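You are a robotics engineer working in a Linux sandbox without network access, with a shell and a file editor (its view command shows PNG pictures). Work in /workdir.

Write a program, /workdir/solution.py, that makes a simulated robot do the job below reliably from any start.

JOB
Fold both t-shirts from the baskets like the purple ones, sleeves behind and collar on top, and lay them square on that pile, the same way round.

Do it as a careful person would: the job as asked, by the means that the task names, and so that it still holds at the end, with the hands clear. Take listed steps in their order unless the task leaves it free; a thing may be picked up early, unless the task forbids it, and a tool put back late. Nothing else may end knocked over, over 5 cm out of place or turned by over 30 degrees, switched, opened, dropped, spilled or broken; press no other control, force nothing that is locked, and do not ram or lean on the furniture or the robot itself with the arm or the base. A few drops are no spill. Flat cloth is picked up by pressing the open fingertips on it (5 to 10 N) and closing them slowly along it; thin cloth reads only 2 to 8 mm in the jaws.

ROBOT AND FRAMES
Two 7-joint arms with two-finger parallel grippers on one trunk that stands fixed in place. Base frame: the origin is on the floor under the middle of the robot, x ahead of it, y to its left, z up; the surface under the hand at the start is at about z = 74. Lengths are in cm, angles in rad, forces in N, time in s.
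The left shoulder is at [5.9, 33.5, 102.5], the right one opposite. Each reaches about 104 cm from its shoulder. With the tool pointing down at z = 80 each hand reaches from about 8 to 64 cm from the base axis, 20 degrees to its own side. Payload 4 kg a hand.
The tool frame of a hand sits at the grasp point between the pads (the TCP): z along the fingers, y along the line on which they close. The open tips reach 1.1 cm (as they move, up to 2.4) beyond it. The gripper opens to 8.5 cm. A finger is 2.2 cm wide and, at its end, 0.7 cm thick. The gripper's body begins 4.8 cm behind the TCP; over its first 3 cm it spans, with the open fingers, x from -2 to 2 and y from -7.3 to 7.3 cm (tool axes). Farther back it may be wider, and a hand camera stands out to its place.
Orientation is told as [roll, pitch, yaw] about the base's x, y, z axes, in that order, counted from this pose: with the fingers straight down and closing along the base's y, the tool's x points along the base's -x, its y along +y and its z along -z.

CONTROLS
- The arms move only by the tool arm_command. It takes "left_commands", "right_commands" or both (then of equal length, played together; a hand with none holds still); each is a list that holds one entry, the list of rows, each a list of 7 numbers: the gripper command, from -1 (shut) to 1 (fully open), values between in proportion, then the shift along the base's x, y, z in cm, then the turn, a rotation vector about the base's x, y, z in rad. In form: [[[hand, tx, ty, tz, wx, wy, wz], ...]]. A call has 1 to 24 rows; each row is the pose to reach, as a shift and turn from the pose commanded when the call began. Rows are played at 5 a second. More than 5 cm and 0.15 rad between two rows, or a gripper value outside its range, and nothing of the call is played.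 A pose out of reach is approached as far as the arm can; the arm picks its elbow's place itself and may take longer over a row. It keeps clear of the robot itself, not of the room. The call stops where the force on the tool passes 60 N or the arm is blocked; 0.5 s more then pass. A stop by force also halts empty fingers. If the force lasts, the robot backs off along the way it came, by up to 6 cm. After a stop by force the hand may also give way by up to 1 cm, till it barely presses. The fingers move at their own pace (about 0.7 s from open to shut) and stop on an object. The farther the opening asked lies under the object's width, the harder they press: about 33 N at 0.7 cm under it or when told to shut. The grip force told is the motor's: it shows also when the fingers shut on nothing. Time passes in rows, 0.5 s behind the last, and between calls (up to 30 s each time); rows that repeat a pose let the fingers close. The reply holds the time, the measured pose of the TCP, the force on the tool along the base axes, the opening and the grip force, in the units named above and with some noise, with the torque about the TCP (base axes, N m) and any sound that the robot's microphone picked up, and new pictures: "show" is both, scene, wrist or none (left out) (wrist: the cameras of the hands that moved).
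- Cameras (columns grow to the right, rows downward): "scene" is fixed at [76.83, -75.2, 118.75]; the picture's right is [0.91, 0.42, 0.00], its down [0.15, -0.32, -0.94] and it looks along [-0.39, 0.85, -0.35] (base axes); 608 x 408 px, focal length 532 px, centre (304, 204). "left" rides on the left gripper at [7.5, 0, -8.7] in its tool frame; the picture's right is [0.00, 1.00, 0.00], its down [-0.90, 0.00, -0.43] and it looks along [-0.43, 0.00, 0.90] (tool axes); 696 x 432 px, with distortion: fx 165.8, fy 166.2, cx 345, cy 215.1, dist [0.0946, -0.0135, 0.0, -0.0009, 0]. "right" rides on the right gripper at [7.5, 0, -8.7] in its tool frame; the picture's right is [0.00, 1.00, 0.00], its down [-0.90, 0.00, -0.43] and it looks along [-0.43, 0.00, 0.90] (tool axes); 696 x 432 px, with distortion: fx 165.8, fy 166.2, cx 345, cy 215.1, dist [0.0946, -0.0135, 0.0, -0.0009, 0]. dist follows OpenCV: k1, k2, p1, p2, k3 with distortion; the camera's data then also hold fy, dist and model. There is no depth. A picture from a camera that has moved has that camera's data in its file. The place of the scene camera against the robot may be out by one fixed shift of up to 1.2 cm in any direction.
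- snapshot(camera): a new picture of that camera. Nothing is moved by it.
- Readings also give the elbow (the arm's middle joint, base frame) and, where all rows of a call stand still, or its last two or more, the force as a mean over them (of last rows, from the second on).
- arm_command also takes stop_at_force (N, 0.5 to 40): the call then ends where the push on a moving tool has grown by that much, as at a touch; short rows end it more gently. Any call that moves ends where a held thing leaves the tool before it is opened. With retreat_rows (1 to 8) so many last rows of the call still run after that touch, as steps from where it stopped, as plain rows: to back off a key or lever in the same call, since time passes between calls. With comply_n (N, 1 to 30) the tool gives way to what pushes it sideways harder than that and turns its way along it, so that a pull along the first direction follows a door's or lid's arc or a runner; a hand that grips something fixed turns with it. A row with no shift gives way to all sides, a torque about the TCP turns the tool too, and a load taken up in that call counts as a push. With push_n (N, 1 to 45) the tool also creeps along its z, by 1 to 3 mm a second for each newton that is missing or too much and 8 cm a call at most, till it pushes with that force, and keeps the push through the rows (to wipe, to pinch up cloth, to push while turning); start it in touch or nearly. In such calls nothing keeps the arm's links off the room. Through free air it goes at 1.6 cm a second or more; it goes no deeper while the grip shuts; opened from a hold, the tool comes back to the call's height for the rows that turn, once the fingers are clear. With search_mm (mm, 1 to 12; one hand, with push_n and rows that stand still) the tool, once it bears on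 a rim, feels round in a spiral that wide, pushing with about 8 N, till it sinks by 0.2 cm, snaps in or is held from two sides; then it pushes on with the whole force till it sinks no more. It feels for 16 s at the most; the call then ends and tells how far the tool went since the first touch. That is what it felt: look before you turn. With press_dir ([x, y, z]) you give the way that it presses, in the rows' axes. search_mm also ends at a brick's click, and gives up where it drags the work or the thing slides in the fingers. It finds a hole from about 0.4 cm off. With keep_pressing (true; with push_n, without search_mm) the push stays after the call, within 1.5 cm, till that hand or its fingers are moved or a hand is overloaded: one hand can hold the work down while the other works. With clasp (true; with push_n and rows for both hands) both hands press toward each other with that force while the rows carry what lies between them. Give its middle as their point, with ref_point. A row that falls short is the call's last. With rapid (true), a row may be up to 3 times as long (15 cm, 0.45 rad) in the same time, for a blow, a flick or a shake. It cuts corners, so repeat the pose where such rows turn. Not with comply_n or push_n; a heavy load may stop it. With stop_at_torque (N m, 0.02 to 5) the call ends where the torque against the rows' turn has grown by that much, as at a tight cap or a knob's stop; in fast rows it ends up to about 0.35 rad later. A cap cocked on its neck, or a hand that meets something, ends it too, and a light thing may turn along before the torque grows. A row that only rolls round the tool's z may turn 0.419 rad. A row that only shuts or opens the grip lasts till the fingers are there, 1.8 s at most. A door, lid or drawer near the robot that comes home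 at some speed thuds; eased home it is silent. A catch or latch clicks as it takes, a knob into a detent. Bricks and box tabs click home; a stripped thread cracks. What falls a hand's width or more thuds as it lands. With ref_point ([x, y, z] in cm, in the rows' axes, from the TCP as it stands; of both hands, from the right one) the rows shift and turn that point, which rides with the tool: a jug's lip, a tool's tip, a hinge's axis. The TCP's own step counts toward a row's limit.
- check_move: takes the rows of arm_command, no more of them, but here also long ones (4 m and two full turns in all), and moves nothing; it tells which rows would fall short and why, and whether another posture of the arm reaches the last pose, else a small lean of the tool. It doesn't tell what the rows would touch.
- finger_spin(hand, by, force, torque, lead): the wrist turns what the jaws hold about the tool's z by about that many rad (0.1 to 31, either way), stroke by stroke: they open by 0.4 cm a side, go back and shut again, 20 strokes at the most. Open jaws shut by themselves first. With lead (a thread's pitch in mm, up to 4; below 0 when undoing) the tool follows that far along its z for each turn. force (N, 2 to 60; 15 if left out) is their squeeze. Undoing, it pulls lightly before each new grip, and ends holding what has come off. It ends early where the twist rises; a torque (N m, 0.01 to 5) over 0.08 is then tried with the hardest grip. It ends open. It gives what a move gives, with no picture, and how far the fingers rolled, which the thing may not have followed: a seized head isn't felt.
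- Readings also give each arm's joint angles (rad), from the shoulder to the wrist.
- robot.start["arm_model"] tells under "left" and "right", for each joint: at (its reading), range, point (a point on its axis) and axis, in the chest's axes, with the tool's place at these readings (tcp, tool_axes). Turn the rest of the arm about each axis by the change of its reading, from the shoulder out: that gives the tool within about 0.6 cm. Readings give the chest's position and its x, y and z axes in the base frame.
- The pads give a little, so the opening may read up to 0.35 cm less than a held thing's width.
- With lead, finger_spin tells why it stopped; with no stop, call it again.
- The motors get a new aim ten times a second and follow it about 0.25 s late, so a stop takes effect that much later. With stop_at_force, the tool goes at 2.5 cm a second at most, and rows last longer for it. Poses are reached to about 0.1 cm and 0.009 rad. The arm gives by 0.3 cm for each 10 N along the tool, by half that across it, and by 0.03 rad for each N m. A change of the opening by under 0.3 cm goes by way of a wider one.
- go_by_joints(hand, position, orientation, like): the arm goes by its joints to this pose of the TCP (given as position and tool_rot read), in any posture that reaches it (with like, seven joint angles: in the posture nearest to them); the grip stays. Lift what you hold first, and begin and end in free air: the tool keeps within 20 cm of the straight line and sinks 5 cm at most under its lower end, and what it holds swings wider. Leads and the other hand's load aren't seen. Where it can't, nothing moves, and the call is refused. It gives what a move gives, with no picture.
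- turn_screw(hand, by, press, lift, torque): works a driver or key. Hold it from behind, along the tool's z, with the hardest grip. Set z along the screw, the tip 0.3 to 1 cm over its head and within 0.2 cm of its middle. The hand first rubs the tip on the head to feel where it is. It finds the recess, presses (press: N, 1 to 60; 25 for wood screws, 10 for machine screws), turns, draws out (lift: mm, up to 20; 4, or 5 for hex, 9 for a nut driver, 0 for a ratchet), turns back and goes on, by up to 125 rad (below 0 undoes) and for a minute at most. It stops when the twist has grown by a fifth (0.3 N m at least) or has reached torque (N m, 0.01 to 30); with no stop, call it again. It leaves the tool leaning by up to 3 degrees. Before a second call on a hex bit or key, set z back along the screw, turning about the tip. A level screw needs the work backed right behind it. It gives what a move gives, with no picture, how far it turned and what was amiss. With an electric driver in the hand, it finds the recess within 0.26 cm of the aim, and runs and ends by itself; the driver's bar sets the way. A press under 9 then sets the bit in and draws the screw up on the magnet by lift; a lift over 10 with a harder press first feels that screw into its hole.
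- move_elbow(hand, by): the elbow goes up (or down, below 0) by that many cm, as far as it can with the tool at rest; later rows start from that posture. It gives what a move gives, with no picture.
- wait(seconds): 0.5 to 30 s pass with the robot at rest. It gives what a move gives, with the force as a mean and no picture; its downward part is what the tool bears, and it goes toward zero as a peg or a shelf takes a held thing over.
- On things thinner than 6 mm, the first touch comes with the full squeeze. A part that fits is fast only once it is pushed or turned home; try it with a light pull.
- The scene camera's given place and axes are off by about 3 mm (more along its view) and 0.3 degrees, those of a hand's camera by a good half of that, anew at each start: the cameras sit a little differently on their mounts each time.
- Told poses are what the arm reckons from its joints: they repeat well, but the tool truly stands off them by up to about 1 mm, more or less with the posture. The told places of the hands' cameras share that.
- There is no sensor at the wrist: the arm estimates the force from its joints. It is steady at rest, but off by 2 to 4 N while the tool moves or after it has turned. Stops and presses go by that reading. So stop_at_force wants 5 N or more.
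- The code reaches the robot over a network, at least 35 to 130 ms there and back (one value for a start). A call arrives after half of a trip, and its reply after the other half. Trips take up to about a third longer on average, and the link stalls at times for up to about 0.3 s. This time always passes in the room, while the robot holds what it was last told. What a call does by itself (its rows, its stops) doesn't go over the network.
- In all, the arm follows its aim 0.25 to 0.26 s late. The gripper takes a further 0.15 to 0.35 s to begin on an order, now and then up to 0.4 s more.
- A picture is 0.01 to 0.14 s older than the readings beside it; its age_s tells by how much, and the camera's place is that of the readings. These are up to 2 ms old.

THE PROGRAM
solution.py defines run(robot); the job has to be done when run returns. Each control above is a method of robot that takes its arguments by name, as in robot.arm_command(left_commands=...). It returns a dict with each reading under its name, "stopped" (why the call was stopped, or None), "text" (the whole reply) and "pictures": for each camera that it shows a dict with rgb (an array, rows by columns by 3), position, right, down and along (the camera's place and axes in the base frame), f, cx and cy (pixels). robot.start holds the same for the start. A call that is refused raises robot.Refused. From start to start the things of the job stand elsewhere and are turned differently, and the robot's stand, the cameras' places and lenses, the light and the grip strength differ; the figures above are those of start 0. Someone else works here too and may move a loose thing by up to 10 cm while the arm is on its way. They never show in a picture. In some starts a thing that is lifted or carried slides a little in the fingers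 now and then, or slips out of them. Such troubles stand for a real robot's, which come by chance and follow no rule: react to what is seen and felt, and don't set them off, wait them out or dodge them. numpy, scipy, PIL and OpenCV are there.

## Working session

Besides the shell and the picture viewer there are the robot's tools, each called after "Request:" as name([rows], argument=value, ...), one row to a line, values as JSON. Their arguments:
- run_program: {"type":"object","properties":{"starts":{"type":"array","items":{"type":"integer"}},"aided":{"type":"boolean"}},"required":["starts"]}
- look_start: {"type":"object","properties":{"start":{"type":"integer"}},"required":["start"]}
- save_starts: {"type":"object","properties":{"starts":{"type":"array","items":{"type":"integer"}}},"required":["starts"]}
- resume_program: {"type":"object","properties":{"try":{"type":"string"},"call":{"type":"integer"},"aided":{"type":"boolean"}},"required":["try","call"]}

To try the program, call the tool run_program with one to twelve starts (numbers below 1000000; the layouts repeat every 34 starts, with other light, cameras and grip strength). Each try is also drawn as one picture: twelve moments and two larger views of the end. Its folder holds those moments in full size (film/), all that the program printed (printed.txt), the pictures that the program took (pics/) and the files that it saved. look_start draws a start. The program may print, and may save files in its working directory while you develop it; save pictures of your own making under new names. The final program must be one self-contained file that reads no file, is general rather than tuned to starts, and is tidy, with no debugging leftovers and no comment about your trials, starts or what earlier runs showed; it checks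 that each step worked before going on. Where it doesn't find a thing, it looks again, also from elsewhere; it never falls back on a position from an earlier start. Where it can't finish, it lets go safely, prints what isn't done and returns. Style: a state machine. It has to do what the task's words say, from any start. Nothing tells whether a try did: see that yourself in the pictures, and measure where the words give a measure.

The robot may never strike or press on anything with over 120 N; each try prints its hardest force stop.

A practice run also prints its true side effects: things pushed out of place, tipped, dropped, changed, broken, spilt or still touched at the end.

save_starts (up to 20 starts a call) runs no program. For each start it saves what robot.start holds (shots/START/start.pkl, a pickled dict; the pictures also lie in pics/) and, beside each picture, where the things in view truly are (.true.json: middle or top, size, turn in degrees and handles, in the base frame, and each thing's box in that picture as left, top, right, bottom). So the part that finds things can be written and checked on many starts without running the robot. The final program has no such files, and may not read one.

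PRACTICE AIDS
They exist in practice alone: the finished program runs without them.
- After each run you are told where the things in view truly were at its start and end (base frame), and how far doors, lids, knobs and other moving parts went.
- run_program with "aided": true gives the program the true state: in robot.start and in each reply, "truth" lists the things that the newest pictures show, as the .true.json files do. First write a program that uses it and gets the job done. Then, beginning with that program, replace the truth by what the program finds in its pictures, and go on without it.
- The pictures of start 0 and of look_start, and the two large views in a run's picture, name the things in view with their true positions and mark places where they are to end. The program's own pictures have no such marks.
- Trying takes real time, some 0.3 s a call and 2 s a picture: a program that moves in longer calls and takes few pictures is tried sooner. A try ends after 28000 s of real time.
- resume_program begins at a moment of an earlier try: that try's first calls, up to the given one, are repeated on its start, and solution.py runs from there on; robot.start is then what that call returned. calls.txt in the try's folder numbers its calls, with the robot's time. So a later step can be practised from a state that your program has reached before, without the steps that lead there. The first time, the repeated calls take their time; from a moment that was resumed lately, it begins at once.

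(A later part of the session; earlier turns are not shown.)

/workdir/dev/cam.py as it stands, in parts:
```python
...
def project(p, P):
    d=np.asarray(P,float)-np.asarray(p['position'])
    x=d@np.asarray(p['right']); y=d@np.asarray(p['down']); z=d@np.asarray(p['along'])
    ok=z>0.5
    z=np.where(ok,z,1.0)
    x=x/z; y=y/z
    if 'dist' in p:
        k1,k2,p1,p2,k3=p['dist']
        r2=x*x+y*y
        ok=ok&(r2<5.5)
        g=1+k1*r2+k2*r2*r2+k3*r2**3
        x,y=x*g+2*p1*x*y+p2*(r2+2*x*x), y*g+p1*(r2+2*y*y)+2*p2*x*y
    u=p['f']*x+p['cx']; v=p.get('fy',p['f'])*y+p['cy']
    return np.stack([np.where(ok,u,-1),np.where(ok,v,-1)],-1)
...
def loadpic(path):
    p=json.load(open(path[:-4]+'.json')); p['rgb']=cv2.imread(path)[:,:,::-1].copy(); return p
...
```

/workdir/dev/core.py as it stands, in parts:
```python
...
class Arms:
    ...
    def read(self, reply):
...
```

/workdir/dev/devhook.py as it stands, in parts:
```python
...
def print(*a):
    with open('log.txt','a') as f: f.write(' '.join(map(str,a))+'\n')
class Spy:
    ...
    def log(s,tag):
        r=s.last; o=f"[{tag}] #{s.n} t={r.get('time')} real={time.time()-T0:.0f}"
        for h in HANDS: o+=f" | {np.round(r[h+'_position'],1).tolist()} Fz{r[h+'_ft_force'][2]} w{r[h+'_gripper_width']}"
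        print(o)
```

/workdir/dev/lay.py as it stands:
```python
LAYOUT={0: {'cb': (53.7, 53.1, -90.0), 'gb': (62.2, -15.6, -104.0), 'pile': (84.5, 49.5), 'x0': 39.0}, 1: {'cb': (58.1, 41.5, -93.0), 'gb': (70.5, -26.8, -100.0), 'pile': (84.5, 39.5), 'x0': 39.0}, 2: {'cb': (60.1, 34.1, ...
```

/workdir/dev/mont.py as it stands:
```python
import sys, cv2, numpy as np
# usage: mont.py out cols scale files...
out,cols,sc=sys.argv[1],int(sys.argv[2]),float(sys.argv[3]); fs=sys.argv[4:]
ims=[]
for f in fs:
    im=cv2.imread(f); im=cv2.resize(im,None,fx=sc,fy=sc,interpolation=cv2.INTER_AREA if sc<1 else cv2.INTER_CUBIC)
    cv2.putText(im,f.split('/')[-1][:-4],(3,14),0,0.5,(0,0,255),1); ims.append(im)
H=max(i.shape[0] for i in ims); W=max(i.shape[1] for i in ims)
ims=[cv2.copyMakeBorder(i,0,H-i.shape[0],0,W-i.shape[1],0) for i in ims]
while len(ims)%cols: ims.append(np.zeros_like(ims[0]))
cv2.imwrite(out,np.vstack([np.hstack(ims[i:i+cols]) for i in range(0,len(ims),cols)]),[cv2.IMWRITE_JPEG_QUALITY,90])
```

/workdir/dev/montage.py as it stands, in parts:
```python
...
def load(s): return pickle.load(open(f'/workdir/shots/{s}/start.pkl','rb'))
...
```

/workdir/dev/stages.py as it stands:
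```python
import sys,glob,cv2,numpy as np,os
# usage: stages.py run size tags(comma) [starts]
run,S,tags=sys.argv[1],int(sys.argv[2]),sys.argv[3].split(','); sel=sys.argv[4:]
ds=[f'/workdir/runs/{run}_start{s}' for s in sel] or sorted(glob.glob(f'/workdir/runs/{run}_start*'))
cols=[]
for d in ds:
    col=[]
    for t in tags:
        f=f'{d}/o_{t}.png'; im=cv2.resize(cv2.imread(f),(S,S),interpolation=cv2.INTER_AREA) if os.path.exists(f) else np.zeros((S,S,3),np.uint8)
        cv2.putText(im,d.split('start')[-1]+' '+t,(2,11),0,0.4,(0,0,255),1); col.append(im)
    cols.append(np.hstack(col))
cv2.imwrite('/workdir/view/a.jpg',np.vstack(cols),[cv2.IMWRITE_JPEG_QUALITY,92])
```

```bash
cd /workdir; ls runs/012_start362 runs/012_start362/pics | head -80; cat runs/012_start362/log.txt | cut -c1-260; ls shots/0 shots/0/pics; cat dev/exp.py | head -5; cat dev/e7.py
```

```text
runs/012_start362:
calls.txt
film
film.png
log.txt
o_1cone.pkl
o_1cone.png
o_2pair.pkl
o_2pair.png
o_3flat.pkl
o_3flat.png
o_4left.pkl
o_4left.png
pics
printed.txt
solution.py
truth0.pkl

runs/012_start362/pics:
000_left.json
000_left.png
000_right.json
000_right.png
000_scene.json
000_scene.png
001_left.json
001_left.png
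001_right.json
001_right.png
013_left.json
013_left.png
013_right.json
013_right.png
024_left.json
024_left.png
024_right.json
024_right.png
034_left.json
034_left.png
034_right.json
034_right.png
042_left.json
042_left.png
042_right.json
042_right.png
051_left.json
051_left.png
051_right.json
051_right.png
{'cone': 'same', 'hem': 'y', 'tight': 0.0, 't': 0.0, 'rel': 'plain', 'side': 'two', 'lean': 0.0, 'len': 'x', 'w': 4.0}
[survey] #1 t=5.2 real=7 | [43.6, 23.0, 109.2] Fz-1.1 w8.51 | [44.4, -17.0, 109.2] Fz-1.5 w8.51
[pinch] #4 t=13.5 real=67 | [33.4, 44.6, 77.3] Fz7.8 w0.48 | [35.1, -39.7, 105.4] Fz0.0 w8.51
[1cone] #9 t=32.4 real=230 | [43.3, 13.3, 107.3] Fz-1.0 w8.51 | [43.2, -16.7, 107.2] Fz0.6 w8.51
    oc [[57.1, -2.1, 74.2], [32.9, 1.0, 74.2], [47.9, 17.3, 74.1], [70.9, -14.7, 74.1]] neck [57.4, 0.9, 74.2] open 0.48 top 78.1
[pinch] #12 t=38.7 real=272 | [48.2, 16.8, 76.7] Fz6.3 w0.25 | [70.5, -14.0, 77.0] Fz6.9 w0.2
[2pair] #16 t=52.0 real=374 | [37.1, 13.3, 107.3] Fz-1.3 w8.51 | [37.2, -16.8, 107.3] Fz1.2 w8.48
    oc [[35.9, -23.4, 74.3], [31.8, 7.2, 75.1], [63.6, 18.0, 74.2], [64.6, -25.1, 74.1]] neck [60.8, -4.6, 74.2] open 0.72 top 79.4
[pinch] #19 t=58.2 real=405 | [33.1, 6.1, 76.6] Fz9.3 w0.25 | [37.0, -22.1, 76.7] Fz7.9 w0.25
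half 14.211972453892905
[3flat] #23 t=71.7 real=489 | [37.2, 13.2, 107.1] Fz-1.2 w8.48 | [37.1, -16.7, 107.1] Fz0.8 w8.51
    oc [[29.2, -16.8, 74.5], [29.8, 14.3, 75.0], [59.5, 15.2, 74.1], [59.8, -18.6, 74.1]] neck [71.6, -1.2, 74.2] open 0.92 top 78.2
top 42.994387730284906 edge {'left': (np.float64(18.5143574889903), np.float64(15.54642609044986)), 'right': (np.float64(18.737991535546985), np.float64(14.704740223244732))}
[pinch] #26 t=78.5 real=534 | [60.7, 16.1, 77.0] Fz6.4 w0.39 | [32.1, 13.3, 76.6] Fz7.1 w0.31
[4left] #29 t=88.3 real=590 | [37.2, 13.2, 107.4] Fz-1.8 w8.51 | [37.1, -16.7, 107.3] Fz-2.2 w8.51
    oc [[28.2, -15.3, 74.6], [29.6, 3.3, 75.9], [62.6, 6.7, 75.3], [59.1, -18.8, 74.1]] neck [71.1, -1.1, 74.2] open 0.72 top 78.1
[pinch] #32 t=98.4 real=665 | [32.1, -15.0, 76.6] Fz6.2 w0.25 | [60.7, -18.7, 76.8] Fz7.3 w0.67
Traceback (most recent call last):
  File "solution.py", line 319, in run
    try: Exp(robot,V).run()
         ~~~~~~~~~~~~~~~~^^
  File "solution.py", line 292, in run
    s.look('4'+sd)
    ~~~~~~^^^^^^^^
  File "solution.py", line 216, in look
    a.move({h:[up[h],Q[h]] for h in HANDS},show='wrist'); s.r.log(tag)
    ~~~~~~^^^^^^^^^^^^^^^^^^^^^^^^^^^^^^^^^^^^^^^^^^^^^^
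  File "solution.py", line 138, in move
    raise Trouble(reply["stopped"] or "a pose was out of reach " + str([l[:200] for l in reply['text'].split('\n') if 'short' in l][:2]))
<run_path>.Trouble: a pose was out of reach ['left hand out of reach, approached as far as the arm can: row 2 (row 2: the arm would meet the other arm; short by 1.6 cm and 0.0 rad)']

shots/0:
pics
start.pkl

shots/0/pics:
000_left.json
000_left.png
000_left.true.json
000_right.json
000_right.png
000_right.true.json
000_scene.json
000_scene.png
000_scene.true.json

CELL=0.25
GRIPPER=np.array([(20,432),(145,295),(195,282),(228,268),(262,226),(298,226),(298,270),(276,312),(345,305)])
GM=np.zeros((432,696),np.uint8); cv2.fillPoly(GM,[np.vstack([GRIPPER,(GRIPPER*[-1,1]+[690,0])[::-1]])],1)
def project(p,P):
def run(robot):
    s=Exp(robot,{}); a=s.a; L=s.lay
    try:
        a.move({h:s.R(h,(max(a.at[h][0],40),a.at[h][1]-(8 if h=='left' else 10)),107,0,OPEN,(25,0)) for h in HANDS},show='wrist'); s.r.log('survey')
        P=vec(*s.r.truth.get('pile0',{'centre':[L['cb'][0]+29,L['pile'][1]]})['centre'][:2]); print(P)
        q=a.pinch_pose('left',P+(0,12.5),75.2,[90] if START%34==4 else [0],6 if START%34==4 else 0); print(q)
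        a.move({'left':[a.reach('left',changed(q,z=90)),q]}); s.r.log('beside')
        for k in range(5):
            try: a.move({'left':changed(a.at['left'],dy=-4)},stop_at_force=15,show='wrist')
            except Trouble as e: print(e); break
            print(a.reply['left_ft_force'],[(t['centre'],t['yaw']) for n,t in s.r.truth.items() if 'pile' in n])
        a.move({'left':[changed(a.at['left'],dy=2),changed(a.at['left'],dy=2,z=90),s.R('left',P+(-20,-10),106,0,OPEN,(25,0))]},show='wrist')
        print([(t['centre'],t['yaw']) for n,t in s.r.truth.items() if 'pile' in n])
        for d in (100,102,104,105,106):
            q=pose(a.shoulder['right'][:2]+towards(25)*d,101,25,0,towards(25)*84)
            try: a.move({'right':q}); print(d,a.at['right'].round(1),a.reply['right_joint angles'],a.reply['time'])
            except Trouble as e: print(d,e,a.at['right'].round(1)); break
    except Exception: print(traceback.format_exc()[-900:])
```

View /workdir/start0/pics/000_scene.png

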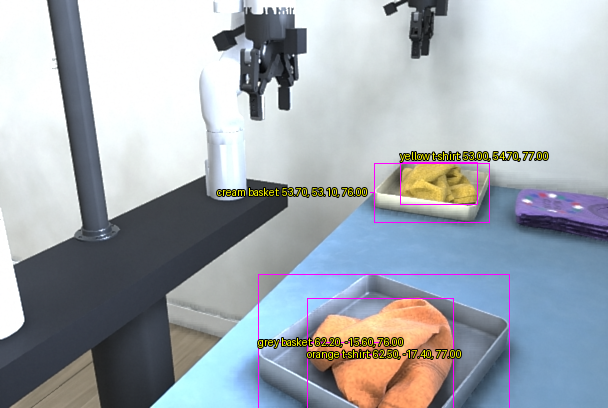

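```bash
cd /workdir; python dev/stages.py 012 220 1cone,2pair,3flat,4left,4right,5len,6end 362 373 371 364 357 360; python dev/mont.py view/b.jpg 2 1.0 runs/012_start362/pics/001_left.png runs/012_start362/pics/001_right.png runs/012_start361/pics/001_left.png runs/012_start361/pics/001_right.png
```

```text
(no output)
```

View /workdir/view/a.jpg

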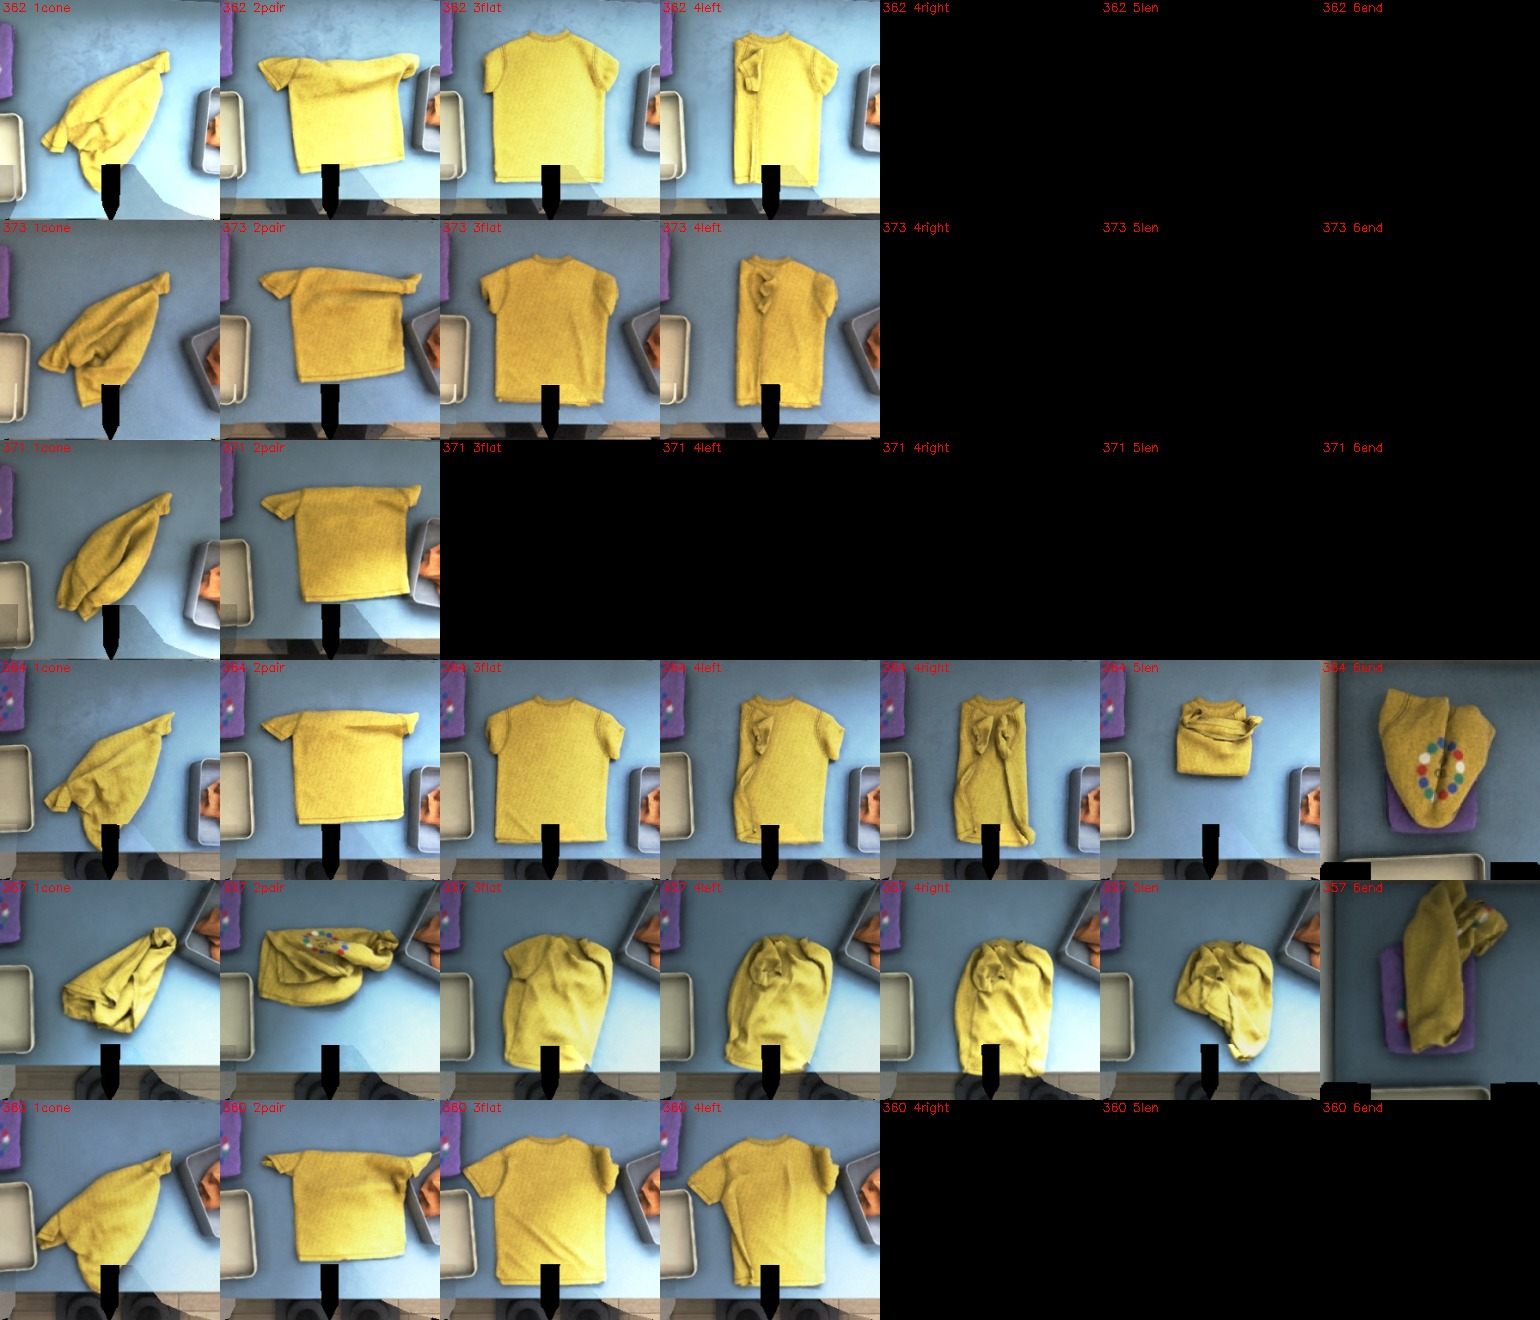

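View /workdir/view/b.jpg

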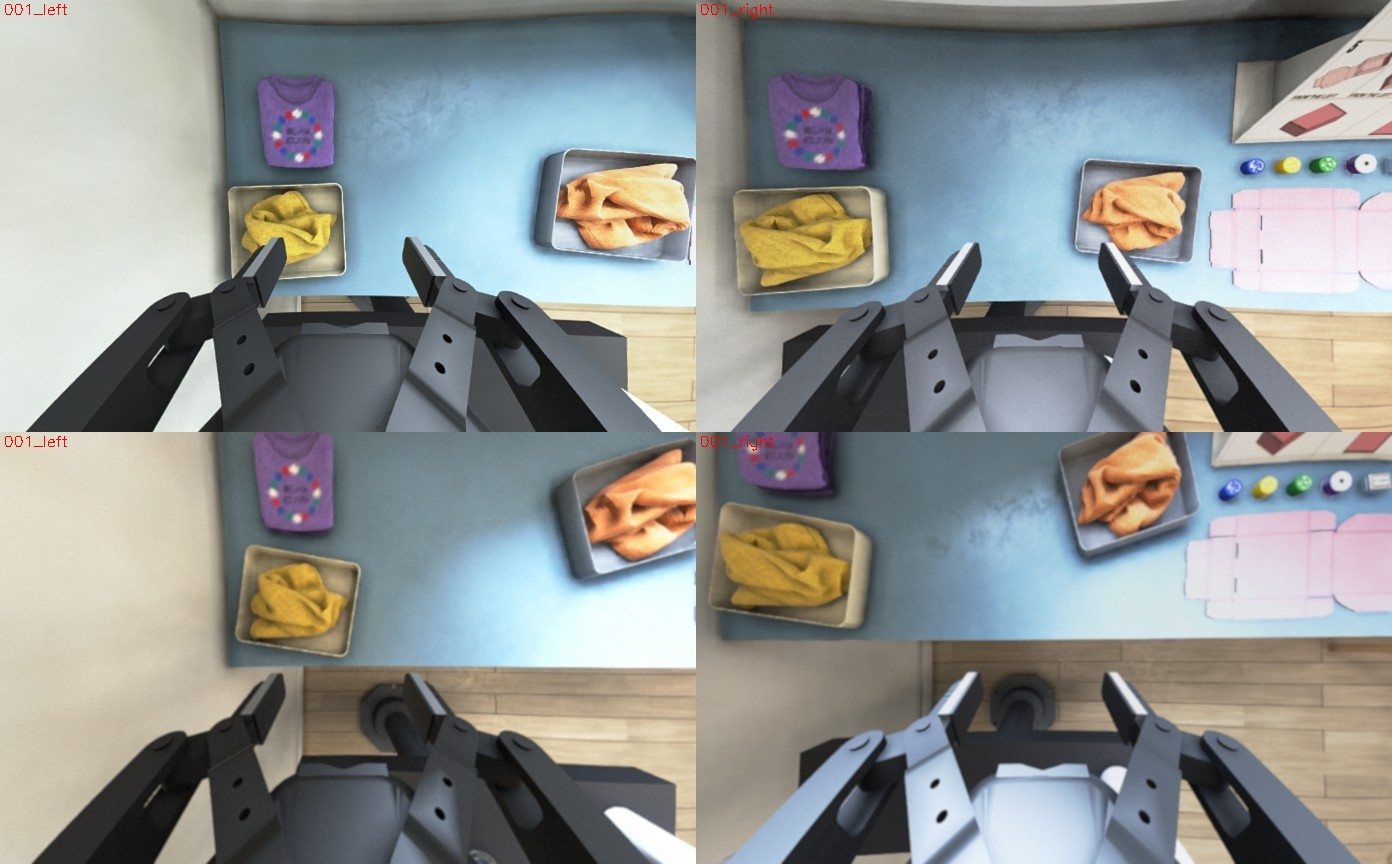

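```bash
cd /workdir; tail -n 12 runs/012_start364/log.txt | cut -c1-900; echo; cat runs/013_start344/log.txt runs/013_start348/log.txt | cut -c1-300; python - <<'E'
import pickle
t=pickle.load(open('/workdir/runs/012_start362/truth0.pkl','rb'))
for k,v in t.items(): print(k,v)
E
which gcc cc g++ clang; python -c "import numba" ; nproc
```

```text
[4right] #50 t=138.4 real=952 | [47.1, 26.2, 107.3] Fz-1.5 w8.51 | [47.1, -3.9, 107.3] Fz-0.3 w8.51
    oc [[41.8, -1.1, 75.2], [42.7, 16.7, 75.3], [72.4, 16.1, 75.9], [68.8, 6.8, 76.6]] neck [80.7, 10.4, 74.2] open 0.57 top 78.0
strip 0.7998645381588216 41.483158628176895 -0.05045157842297865 10.141687352594591
[pinch] #53 t=145.5 real=985 | [42.2, 18.9, 77.0] Fz6.4 w0.33 | [41.9, 3.1, 77.0] Fz6.7 w0.2
[5len] #56 t=155.6 real=1058 | [47.0, 26.1, 107.3] Fz-1.7 w8.51 | [47.1, -3.8, 107.3] Fz2.5 w8.51
    oc [[72.5, -1.3, 78.4], [75.8, 15.1, 78.0], [72.6, 16.0, 75.1], [67.9, 7.4, 76.4]] neck [80.0, 10.0, 74.2] open 0.3 top 79.9
pack 18.760013063688096 40.983243291827634 0.39885883124062005 19.038186812196546
[pinch] #59 t=163.2 real=1091 | [60.3, 11.1, 77.0] Fz7.0 w0.35 | [39.9, -26.9, 105.4] Fz1.1 w8.51
[hang] #61 t=170.9 real=1155 | [88.7, 44.3, 105.9] Fz-0.9 w0.35 | [39.9, -26.9, 105.4] Fz2.4 w8.51
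[end] #64 t=180.4 real=1202 | [62.5, 44.5, 108.2] Fz-1.8 w8.51 | [40.0, -26.9, 105.4] Fz1.8 w8.51
{'name': 'yellow t-shirt', 'centre': [82.6, 43.9, 80.0], 'corners': [[69.3, 42.6, 80.2], [89.3, 31.3, 74.8], [94.0, 52.0, 80.8], [78.2, 51.9, 80.8]], 'top_z': 83.1, 'own_corners': [[90.8, 46.4, 79.3], [86.5, 43.3, 79.1], [90.8, 39.1, 77.5], [87.9, 49.8, 78.3]], 'lies_open': 0.27, 'neck': [89.5, 44.6, 78.3]}
{'name': 'folded purple t-shirt', 'centre': [79.5, 44.5, 77.1], 'size': [18.9, 22.9, 2.1], 'yaw': -89.0, 'tilt': 0, 'foot_top_z': [76.1, 78.2]}

[survey] #1 t=5.2 real=6 | [44.5, 21.6, 109.2] Fz0.1 w8.52 | [44.0, -19.4, 109.3] Fz-3.1 w8.52
[70.5 35. ]
[70.5 47.5 75.2  0.   0.  90.   6. ]
Traceback (most recent call last):
  File "solution.py", line 246, in run
    a.move({'left':[a.reach('left',changed(q,z=90)),q]}); s.r.log('beside')
    ~~~~~~^^^^^^^^^^^^^^^^^^^^^^^^^^^^^^^^^^^^^^^^^^^^^^
  File "solution.py", line 138, in move
    raise Trouble(reply["stopped"] or "a pose was out of reach " + str([l[:200] for l in reply['text'].split('\n') if 'short' in l][:2]))
<run_path>.Trouble: stopped in row 15 (left hand): the force on the tool passed its limit at 60 N (the readings are from after the stop); the commanded pose is now the measured one

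[survey] #1 t=5.2 real=6 | [41.7, 37.2, 109.2] Fz2.6 w8.53 | [39.0, -5.6, 109.2] Fz0.8 w8.53
[89.3 64.5]
[89.3        77.         75.2        56.13404192  9.89794613 10.
  0.        ]
[beside] #2 t=9.7 real=10 | [87.5, 76.7, 77.4] Fz12.3 w0.0 | [39.0, -5.5, 109.2] Fz-0.8 w8.53
[-1.9, 3.1, 1.9] [([91.0, 62.4, 75.0], -87.0), ([89.9, 61.4, 76.2], -85.0)]
[-1.7, 2.2, 6.4] [([90.6, 58.0, 75.9], -79.0), ([89.9, 61.4, 76.2], -85.0)]
[0.0, 2.5, 4.2] [([92.3, 56.2, 75.0], -74.0), ([91.5, 54.8, 76.2], -72.0)]
[0.5, 5.1, 5.9] [([93.0, 52.4, 75.0], -69.0), ([92.4, 51.3, 76.8], -67.0)]
[-2.1, 1.6, 6.3] [([93.9, 48.4, 75.0], -64.0), ([93.5, 47.6, 77.1], -61.0)]
[([93.9, 48.4, 75.0], -64.0), ([93.5, 47.6, 77.1], -61.0)]
100 [ 97.1   8.9 101.   76.2  35.4  25.1   0. ] [0.562, 1.194, 0.382, 0.862, 0.154, -0.37, -0.492] 28.4
102 [ 98.8   9.7 101.   76.2  35.3  24.9   0. ] [0.536, 1.248, 0.358, 0.719, 0.18, -0.288, -0.508] 29.2
104 [100.7  10.6 101.1  76.2  35.3  24.9   0. ] [0.496, 1.321, 0.3, 0.527, 0.25, -0.176, -0.532] 30.0
105 [101.6  11.1 100.9  75.9  35.9  25.    0. ] [0.459, 1.372, 0.185, 0.4, 0.372, -0.106, -0.555] 31.5
106 [102.5  11.4 101.1  76.2  35.4  25.2   0. ] [0.419, 1.452, -0.108, 0.213, 0.585, 0.012, -0.475] 32.3
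yellow t-shirt {'name': 'yellow t-shirt', 'centre': [41.1, 38.6, 77.0], 'corners': [[30.7, 47.2, 75.1], [38.3, 27.5, 75.2], [52.4, 35.7, 74.9], [46.9, 46.8, 77.5]], 'top_z': 81.7, 'own_corners': [[39.3, 39.3, 74.5], [43.0, 33.6, 74.5], [45.4, 30.1, 74.9], [34.1, 45.5, 74.5]], 'lies_open': 0.24, 'neck': [41.7, 27.1, 74.5]}
orange t-shirt {'name': 'orange t-shirt', 'centre': [49.2, -42.1, 77.0], 'corners': [[38.4, -37.5, 74.9], [41.6, -48.8, 76.7], [58.1, -52.1, 75.2], [53.6, -31.5, 75.2]], 'top_z': 81.7, 'own_corners': [[50.9, -43.0, 74.5], [48.0, -36.9, 74.5], [46.2, -33.0, 74.9], [55.0, -50.0, 74.5]], 'lies_open': 0.24, 'neck': [50.3, -30.6, 74.5]}
cream basket {'name': 'cream basket', 'centre': [41.9, 37.0, 76.0], 'size': [28.0, 23.5, 4.0], 'yaw': -87.0, 'tilt': 0, 'foot_top_z': [74.0, 78.0]}
pile1 {'name': 'folded purple t-shirt', 'centre': [69.5, 34.5, 77.1], 'size': [18.9, 22.9, 2.1], 'yaw': -89.0, 'tilt': 0, 'foot_top_z': [76.1, 78.2]}
pile0 {'name': 'folded purple t-shirt', 'centre': [70.5, 34.9, 75.0], 'size': [18.9, 22.9, 2.1], 'yaw': -91.0, 'tilt': 0, 'foot_top_z': [73.8, 76.2]}
grey basket {'name': 'grey basket', 'centre': [48.6, -40.4, 76.0], 'size': [28.0, 23.5, 4.0], 'yaw': -96.0, 'tilt': 0, 'foot_top_z': [74.0, 78.0]}
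2which: no gcc in (/usr/local/sbin:/usr/local/bin:/usr/sbin:/usr/bin:/sbin:/bin)
which: no cc in (/usr/local/sbin:/usr/local/bin:/usr/sbin:/usr/bin:/sbin:/bin)
which: no g++ in (/usr/local/sbin:/usr/local/bin:/usr/sbin:/usr/bin:/sbin:/bin)
which: no clang in (/usr/local/sbin:/usr/local/bin:/usr/sbin:/usr/bin:/sbin:/bin)
Traceback (most recent call last):
  File "<string>", line 1, in <module>
    import numba
ModuleNotFoundError: No module named 'numba'
```

```bash
cd /workdir; python - <<'E'
import cv2,numpy as np
ims=[cv2.imread(f'runs/012_start{s}/o_{t}.png') for s,t in ((362,'3flat'),(362,'4left'),(373,'4left'),(364,'4right'),(364,'5len'),(360,'3flat'))]
ims=[cv2.resize(i,(512,512),interpolation=cv2.INTER_CUBIC) for i in ims]
cv2.imwrite('view/a.jpg',np.vstack([np.hstack(ims[:3]),np.hstack(ims[3:])]))
E
```

```text
(no output)
```

View /workdir/view/a.jpg

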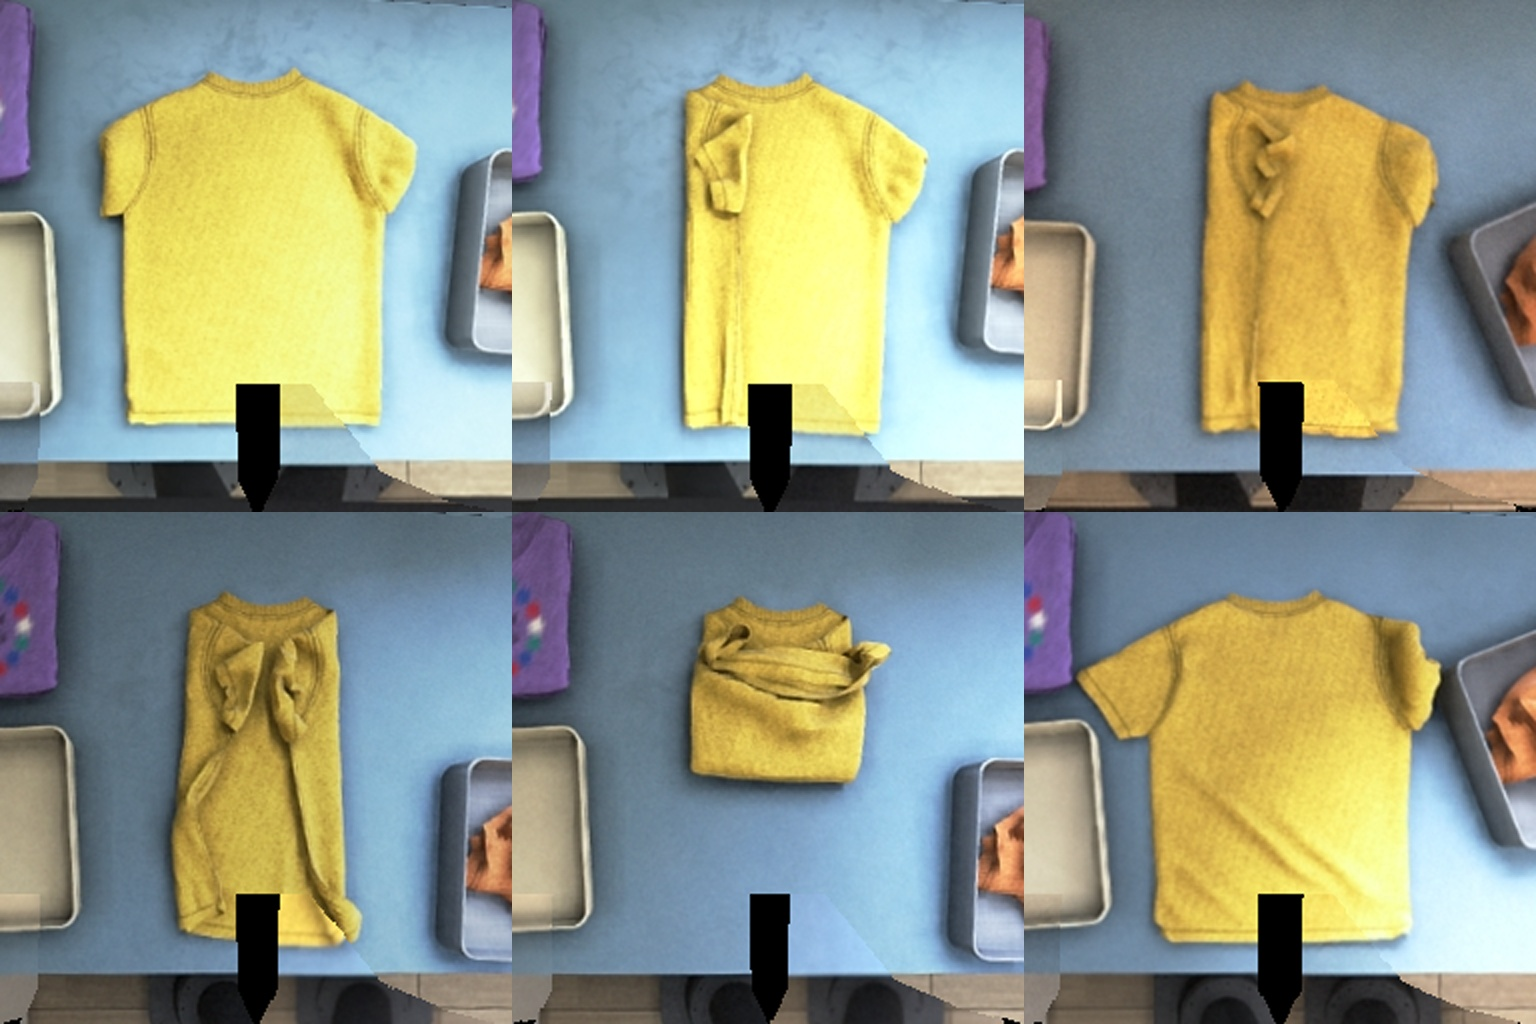

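```bash
mkdir -p /workdir/src; cd /workdir/src
cat > p0_head.py <<'E'
"""Folds the two t-shirts from the baskets and lays them on the purple pile.

Each shirt is drawn out of its basket, spread face down between the baskets with its collar toward
the robot, folded in from both sides and once across, and turned over onto the pile with both hands.
The right-hand basket is slid aside for room, and the pile is slid within reach of both hands; both
are put back. Lengths are in cm and angles in degrees, in the robot's base frame.
"""
from dataclasses import dataclass, replace

import cv2
import numpy as np
from scipy.spatial.transform import Rotation

HANDS = ("left", "right")
SIDE = {"left": 1.0, "right": -1.0}
OTHER = {"left": "right", "right": "left"}

TABLE, TABLE_DEPTH = 74.0, 70.0
BASKET_SIZE, BASKET_TOP = (23.5, 28.0), 78.0
PILE_SIZE, PILE_TOP = (22.9, 18.9), 78.2
SHIRT_WIDTH, SHIRT_LENGTH, FOLDED_HEIGHT = 31.5, 43.0, 3.5


class Trouble(Exception):
    """A step did not go as it should have."""


# ---------------------------------------------------------------- plane geometry

def vec(*values):
    return np.array(values, float)


def length(v):
    return np.linalg.norm(v, axis=-1)


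def unit(v):
    return v / np.maximum(length(v), 1e-9)[..., None]


def heading(v):
    return np.degrees(np.arctan2(v[..., 1], v[..., 0]))


def towards(angle):
    return np.stack([np.cos(np.radians(angle)), np.sin(np.radians(angle))], -1)


def wrap(angle, period=360.0):
    return (angle + period / 2) % period - period / 2


def rotated(points, angle):
    return points[..., :1] * towards(angle) + points[..., 1:2] * towards(angle + 90)


def combinations(*axes):
    return np.stack(np.meshgrid(*axes, indexing="ij"), -1).reshape(-1, len(axes)).astype(float)


@dataclass(frozen=True)
class Box:
    """An upright block on the table. Its own first axis points along angle."""
    centre: np.ndarray
    angle: float = 0.0
    size: tuple = (0.0, 0.0)
    top: float = TABLE

    def local(self, points):
        return rotated(points[..., :2] - self.centre, -self.angle)

    def point(self, along, across):
        return self.centre + rotated(vec(along, across), self.angle)

    def corners(self):
        return self.centre + rotated(combinations((-0.5, 0.5), (-0.5, 0.5)) * self.size, self.angle)

    def distance(self, points):
        """How far points of the plane or of space lie outside the block; below zero inside it."""
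        beyond = np.abs(self.local(points)) - np.divide(self.size, 2)
        beyond = np.concatenate([beyond, points[..., 2:] - self.top], -1)
        return length(np.maximum(beyond, 0)) + np.minimum(beyond.max(-1), 0)

    def walls(self):
        (long, wide), thickness = self.size, 0.6
        ends = [(self.point(side * (long - thickness) / 2, 0), (thickness, wide)) for side in (-1, 1)]
        flanks = [(self.point(0, side * (wide - thickness) / 2), (long, thickness)) for side in (-1, 1)]
        return [replace(self, centre=centre, size=size) for centre, size in ends + flanks]

E
cat > p1_vision.py <<'E'

# ---------------------------------------------------------------- pictures

GRIPPER_IN_PICTURE = np.array([(20, 432), (145, 295), (195, 282), (228, 268), (262, 226), (298, 226),
                               (298, 270), (276, 312), (414, 312), (392, 270), (392, 226), (428, 226),
                               (462, 268), (495, 282), (545, 295), (670, 432)])


def project(picture, points):
    """Where points of space show in a hand camera's picture; far outside it if they do not."""
    rays = points - np.asarray(picture["position"])
    depth = np.maximum(rays @ np.asarray(picture["along"]), 1e-3)
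    x, y = rays @ np.asarray(picture["right"]) / depth, rays @ np.asarray(picture["down"]) / depth
    k1, k2, p1, p2, k3 = picture["dist"]
    r2 = x * x + y * y
    gain = 1 + k1 * r2 + k2 * r2 ** 2 + k3 * r2 ** 3
    u = picture["f"] * (x * gain + 2 * p1 * x * y + p2 * (r2 + 2 * x * x)) + picture["cx"]
    v = picture["fy"] * (y * gain + 2 * p2 * x * y + p1 * (r2 + 2 * y * y)) + picture["cy"]
    return [np.where(r2 < 4.5, pixel, -99).astype(np.float32) for pixel in (u, v)]


def brightness(rgb):
    return np.maximum(rgb.max(-1), 25.0)


def warmth(rgb):
    return (rgb[..., 0] - rgb[..., 2]) / brightness(rgb)


def is_purple(rgb):
    return (rgb[..., 0] - rgb[..., 1] > 0.05 * brightness(rgb)) & (warmth(rgb) < -0.1)


def is_table(rgb):
    blue = (warmth(rgb) < -0.1) & (rgb[..., 1] - rgb[..., 0] > 0.07 * brightness(rgb))
    glaring = (rgb[..., 1:].min(-1) > 235) & (warmth(rgb) < 0.02)
    return blue | glaring


class TopView:
    """Hand camera pictures redrawn as from straight above, true to scale at one height."""

    def __init__(self, pictures, z, centre, span, cell=0.25):
        self.cell, self.origin, self.z = cell, centre - np.divide(span, 2), z
        steps = [np.arange(0, extent, cell) for extent in np.broadcast_to(span, 2)]
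        self.points = self.origin + np.stack(np.meshgrid(*steps, indexing="ij"), -1)
        self.eyes = np.array([picture["position"] for picture in pictures])
        layers, seen = [], []
        for picture in pictures:
            u, v = project(picture, np.dstack([self.points, np.full(self.points.shape[:2], z)]))
            clear = cv2.fillPoly(np.ones(picture["rgb"].shape[:2], np.uint8), [GRIPPER_IN_PICTURE], 0)
            smooth = cv2.GaussianBlur(np.asarray(picture["rgb"], np.float32), (0, 0), 0.7)
            layers.append(cv2.remap(smooth, u, v, cv2.INTER_LINEAR, borderMode=cv2.BORDER_REPLICATE))
            seen.append(cv2.remap(clear, u, v, cv2.INTER_NEAREST) > 0)
        self.rgb, self.seen = np.array(layers), np.array(seen)

    def at(self, image, points):
        cells = np.rint((points - self.origin) / self.cell).astype(int)
        return image[np.clip(cells[..., 0], 0, image.shape[0] - 1), np.clip(cells[..., 1], 0, image.shape[1] - 1)]

    def agreed(self, masks):
        """The cells that are marked in every picture that sees them."""
        return (masks | ~self.seen).all(0) & self.seen.any(0)

    def covered_by(self, box, margin):
        """For each picture, the cells that a box stands on or hides."""
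        shadows = []
        for eye in self.eyes:
            at_top = eye[:2] + (self.points - eye[:2]) * (eye[2] - box.top) / (eye[2] - self.z)
            shadows.append(np.minimum(box.distance(self.points), box.distance(at_top)) < margin)
        return np.array(shadows)

    def disc(self, diameter):
        return cv2.getStructuringElement(cv2.MORPH_ELLIPSE, (int(diameter / self.cell) | 1,) * 2)

    def blobs(self, mask, least_area):
        """The connected parts of a mask with their holes filled, largest first."""
        mask = cv2.morphologyEx(mask.astype(np.uint8), cv2.MORPH_OPEN, self.disc(0.8))
        contours = cv2.findContours(mask, cv2.RETR_EXTERNAL, cv2.CHAIN_APPROX_NONE)[0]
        large = [contour for contour in contours if cv2.contourArea(contour) * self.cell ** 2 > least_area]
        return [Blob(self, contour) for contour in sorted(large, key=cv2.contourArea, reverse=True)]


class Blob:
    """A patch of a top view."""

    def __init__(self, view, contour):
        self.view = view
        self.mask = cv2.drawContours(np.zeros(view.points.shape[:2], np.uint8), [contour], 0, 1, -1) > 0
        self.outline = view.origin + contour[:, 0, ::-1] * view.cell
        self.points = view.points[self.mask]
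        self.centre, self.area = self.points.mean(0), len(self.points) * view.cell ** 2


def best_placement(score, centre, angle, reach, swing):
    """Searches, coarse to fine, for the place and angle near the given ones with the highest score."""
    best = vec(*centre, angle)
    for spans, steps in (((reach, reach, swing), (0.7, 0.7, 3.0)), ((0.8, 0.8, 3.0), (0.2, 0.2, 0.5))):
        options = best + combinations(*(np.arange(-span, span + step / 2, step) for span, step in zip(spans, steps)))
        scores = np.concatenate([score(part[:, None, :2], part[:, None, 2])
                                 for part in np.array_split(options, len(options) // 4000 + 1)])
        best = options[scores.argmax()]
    return best[:2], best[2], scores.max()


def rectangle_edge(size, count=12):
    """Points along the straight parts of a rectangle's sides, and the outward direction at each."""
    normals = np.repeat(towards(vec(0, 90, 180, 270)), count, 0)
    slide = np.tile(np.linspace(-0.8, 0.8, count), 4)[:, None] * rotated(normals, 90.0)
    return (normals + slide) * np.divide(size, 2), normals


# ---------------------------------------------------------------- finding the things on the table

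def whole_table(pictures, z):
    return TopView(pictures, z, vec(65, 15), (120, 200), 0.5)


def find_table_edge(pictures, axis, side, band):
    """Where the table top ends toward one side of an axis, judged within a band of the other axis."""
    view = whole_table(pictures, TABLE)
    across = view.points[..., 1 - axis]
    seen = view.seen & (across > band[0]) & (across < band[1])
    table = is_table(view.rgb) & (brightness(view.rgb) > 45) & seen
    inward, outward = [[np.roll(mask, way * side * shift, 1 + axis) for shift in (1, 3, 5)]
                       for mask, way in ((table, 1), (seen & ~table, -1))]
    votes = np.all(inward + outward, 0).sum((0, 2 - axis))
    if votes.max() * view.cell < 12:
        return None
    return view.origin[axis] + view.cell * np.flatnonzero(votes > 0.8 * votes.max()).mean()


def find_heaps(pictures, front):
    """The rough places of the shirts that lie on the table or in baskets, from left to right."""
    view = whole_table(pictures, BASKET_TOP)
    strong = ((warmth(view.rgb) > 0.42) & view.seen).any(0) & (view.points[..., 0] > front + 1)
    strong = cv2.morphologyEx(strong.astype(np.uint8), cv2.MORPH_CLOSE, view.disc(3))
    return sorted((blob.centre for blob in view.blobs(strong, 90)[:2]), key=lambda centre: -centre[1])


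def find_basket(pictures, near, reach):
    """The basket around a place, found by its rim."""
    view = TopView(pictures, BASKET_TOP, near, 2 * reach + 42)
    edge, normals = rectangle_edge(np.subtract(BASKET_SIZE, 0.4))
    layers = np.log(view.rgb + 20)
    weights = view.seen * (length(view.eyes - vec(*near, BASKET_TOP)) ** -3.0)[:, None, None]
    weights /= weights.sum(0) + 1e-12
    directions = np.arange(0, 180, 15)
    contrast = np.zeros(view.points.shape[:2] + (len(directions),), np.float32)
    for index, direction in enumerate(directions):
        for layer, weight in zip(layers, weights):
            ahead, behind = (view.at(layer, view.points + way * 0.6 * towards(direction)) for way in (1, -1))
            contrast[..., index] += weight * np.minimum(length(layer - ahead) + length(layer - behind), 0.7)

    def score(centre, angle):
        cells = np.rint((centre + rotated(edge, angle) - view.origin) / view.cell).astype(int)
        across = np.rint((heading(normals) + angle) / 15).astype(int)
        at_rim = lambda turn: contrast[cells[..., 0], cells[..., 1], (across + turn) % len(directions)]
        return (at_rim(0) - at_rim(len(directions) // 2)).mean(-1)

    centre, angle, fit = best_placement(score, near, 0.0, reach, 90)
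    return Box(centre, wrap(angle, 180), BASKET_SIZE, BASKET_TOP) if fit > 0.17 else None


def find_purple(pictures):
    """The rough place of the purple pile."""
    view = whole_table(pictures, PILE_TOP)
    blobs = view.blobs((is_purple(view.rgb) & view.seen).any(0), 120)
    return blobs[0].centre if blobs else None


def find_pile(pictures, near, angle, reach, swing):
    """The purple pile, by its foot on the sides that face a camera and by its top on the others."""
    views = [TopView(pictures, z, near, 2 * reach + 36) for z in (TABLE + 0.3, PILE_TOP - 0.3)]
    soft = lambda masks: [cv2.GaussianBlur(mask.astype(np.float32), (0, 0), 1.6) for mask in masks]
    purple, table = ([soft(test(view.rgb) & view.seen) for view in views] for test in (is_purple, is_table))
    edge, normals = rectangle_edge(PILE_SIZE)

    def score(centre, turn):
        points, outward, total = centre + rotated(edge, turn), rotated(normals, turn), 0
        for index, eye in enumerate(views[0].eyes):
            foot, top = (view.at(purple[level][index], points - 0.4 * outward)
                         * view.at(table[level][index], points + 0.4 * outward) for level, view in enumerate(views))
            total = total + np.where(((eye[:2] - points) * outward).sum(-1) > 0, foot, top)
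        return np.sqrt(total.reshape(len(total), 4, -1).mean(-1) + 0.01).sum(-1)

    centre, angle, fit = best_placement(score, near, angle, reach, swing)
    return Box(centre, angle, PILE_SIZE, PILE_TOP) if fit > 0.9 else None

E
cd /workdir/dev; cat > v1.py <<'E'
import glob,pickle,time,sys
exec(open('/workdir/src/p0_head.py').read()+open('/workdir/src/p1_vision.py').read())
from cam import loadpic
exec(open('lay.py').read())
for d in sorted(glob.glob('/workdir/runs/012_start*')):
    T=pickle.load(open(d+'/truth0.pkl','rb')); P=[loadpic(f'{d}/pics/001_{h}.png') for h in HANDS]; t=time.time()
    x0=find_table_edge(P,0,-1,(-80,110)); H=find_heaps(P,x0); pp=find_purple(P)
    wall=find_table_edge(P,1,1,(x0+5,x0+65))
    o=f"{d[-3:]} x0 {x0:.1f} wall {wall}"
    if pp is not None:
        p=find_pile(P,pp,0,8,45); tp=T.get('pile1')
        if p is not None and tp: o+=f" pile {np.round(p.centre-tp['centre'][:2],1)} {p.angle:.1f} (x0t {tp['centre'][0]-45.5} wt {tp['centre'][1]+20})"
    for h,n in zip(H,('cream basket','grey basket')):
        b=find_basket(P,h,8)
        o+=f" | {n[0]} "+('None' if b is None else f"{np.round(b.centre-T[n]['centre'][:2],1)} {wrap(b.angle-T[n]['yaw']-90,180):.1f}")
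    print(o,f"{time.time()-t:.1f}s")
E
python v1.py
```

```text
345 x0 34.2 wall 44.5 pile [1.2 0.4] 0.0 (x0t 34.0 wt 54.6) | c [0.1 0.3] 0.0 | g [0.1 0. ] -0.5 0.9s
355 x0 19.2 wall 65.30000000000001 pile [0.1 1.2] -4.0 (x0t 19.0 wt 89.5) | c [0.  0.4] 0.5 | g [ 0. -0.] 0.0 0.8sTraceback (most recent call last):
  File "/workdir/dev/v1.py", line 15, in <module>
    o+=f" | {n[0]} "+('None' if b is None else f"{np.round(b.centre-T[n]['centre'][:2],1)} {wrap(b.angle-T[n]['yaw']-90,180):.1f}")
                                                                    ~^^^
KeyError: 'grey basket'
```

```bash
cd /workdir/src; python - <<'E'
s=open('p1_vision.py').read()
a=s.index('def find_table_edge'); b=s.index('def find_heaps')
s=s[:a]+'''def find_table_edge(pictures, axis, side, low, high):
    """Where the table top ends toward one side of an axis, sought between two corners."""
    view = whole_table(pictures, TABLE)
    seen = view.seen & ((view.points > low) & (view.points < high)).all(-1)
    table = is_table(view.rgb) & (brightness(view.rgb) > 45) & seen
    inward, outward = [[np.roll(mask, way * side * shift, 1 + axis) for shift in (1, 3, 5)]
                       for mask, way in ((table, 1), (seen & ~table, -1))]
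    votes = np.all(inward + outward, 0).sum((0, 2 - axis))
    if votes.max() * view.cell < 12:
        return None
    return view.origin[axis] + view.cell * np.flatnonzero(votes == votes.max()).mean()


'''+s[b:]
open('p1_vision.py','w').write(s)
E
cd ../dev; cat > v1.py <<'E'
import glob,pickle,time,sys
src=open('/workdir/src/p0_head.py').read()+open('/workdir/src/p1_vision.py').read()
exec(src.replace("return best[:2], best[2], scores.max()","globals()['FIT']=scores.max(); return best[:2], best[2], scores.max()"))
from cam import loadpic
exec(open('lay.py').read())
for d in sorted(glob.glob('/workdir/runs/012_start*')):
    T=pickle.load(open(d+'/truth0.pkl','rb')); P=[loadpic(f'{d}/pics/001_{h}.png') for h in HANDS]; t=time.time(); L=LAYOUT[int(d[-3:])%34]
    x0=find_table_edge(P,0,-1,(0,-80),(70,110)); H=find_heaps(P,x0); pp=find_purple(P)
    o=f"{d[-3:]} x0 {x0:.1f}"
    if pp is not None:
        wall=find_table_edge(P,1,1,(x0+3,pp[1]+7),(x0+68,pp[1]+45))
        p=find_pile(P,pp,0,8,45); tp=T.get('pile1',{'centre':L['pile']})
        if p is not None and tp: o+=f" wall {wall and round(wall-tp['centre'][1],1)} pile {np.round(p.centre-tp['centre'][:2],1)} {p.angle:.1f} f{FIT:.2f} (x0t {tp['centre'][0]-45.5})"
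    for h,n in zip(H,('cb','gb')):
        b=find_basket(P,h,8)
        o+=f" | {n[0]} "+('None' if b is None else f"{np.round(b.centre-L[n][:2],1)} {wrap(b.angle-L[n][2]-90,180):.1f}")+f" f{FIT:.2f}"
    find_basket(P,vec(x0+25,L['pile'][1]-35),5); o+=f" null {FIT:.2f}"
    print(o,f"{time.time()-t:.1f}s")
E
python v1.py
```

```text
345 x0 34.0 wall 19.4 pile [1.2 0.4] 0.0 f2.20 (x0t 34.0) | c [0.1 0.3] 0.0 f0.60 | g [0.1 0. ] -0.5 f0.60 null 0.08 0.9s
355 x0 19.0 wall 20.0 pile [0.1 1.2] -4.0 f2.10 (x0t 19.0) | c [0.  0.4] 0.5 f0.58 | g [ 0. -0.] 0.0 f0.55 null 0.14 0.9s
357 x0 44.0 wall 20.0 pile [1.2 0.8] 0.0 f1.98 (x0t 44.0) | c [-0.1  0.3] 0.0 f0.62 | g [-0.1 -0. ] 1.0 f0.54 null 0.06 0.9s
359 x0 39.5 wall 19.5 pile [1.3 0.5] 0.0 f2.02 (x0t 39.0) | c [ 0.4 -0.4] 0.5 f0.46 | g [-0.3  0.6] 0.5 f0.52 null 0.06 0.9s
360 x0 39.5 wall 19.4 pile [ 1.4 -0. ] 0.0 f2.20 (x0t 39.0) | c [0.2 0.1] -1.0 f0.55 | g [ 0.2 -0.2] 0.5 f0.53 null 0.09 0.8s
361 x0 44.0 wall 19.0 pile [ 0.7 -0.2] 8.0 f2.01 (x0t 44.0) | c [-0.  -0.2] 0.0 f0.47 | g [ 0.1 -0.1] 0.0 f0.43 null 0.05 0.8s
362 x0 24.0 wall 19.5 pile [ 0.9 -0.2] 6.0 f2.19 (x0t 24.0) | c [0.2 0.2] -0.5 f0.59 | g [-0.3  0.5] 0.0 f0.52 null 0.05 0.8s
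364 x0 34.0 wall 19.5 pile [1.  0.1] 0.0 f2.34 (x0t 34.0) | c [-0.2  0.1] -0.5 f0.58 | g [0.1 0.5] 0.0 f0.55 null 0.07 0.8s
365 x0 39.0 wall 19.4 pile [ 1.1 -0.3] 0.0 f2.17 (x0t 39.0) | c [ 0.1 -0.4] 0.5 f0.61 | g [-0.  -0.2] -0.5 f0.60 null 0.09 0.9s
369 x0 29.0 wall 19.5 pile [0.7 0.7] -2.5 f2.24 (x0t 29.0) | c [-0.1  0.4] 0.0 f0.58 | g [-0.6  0.4] -0.5 f0.58 null 0.09 0.8s
371 x0 24.0 wall 19.4 pile [ 0.3 -0.2] 7.5 f2.31 (x0t 24.0) | c [0.1 0.2] -0.5 f0.52 | g [0.5 0.8] 0.0 f0.45 null 0.12 0.8s
373 x0 24.2 wall 19.0 pile [-0. -0.] 6.0 f2.05 (x0t 24.0) | c [0.2 0.2] 0.5 f0.54 | g [0.3 0.3] 0.0 f0.53 null 0.11 0.9s
```

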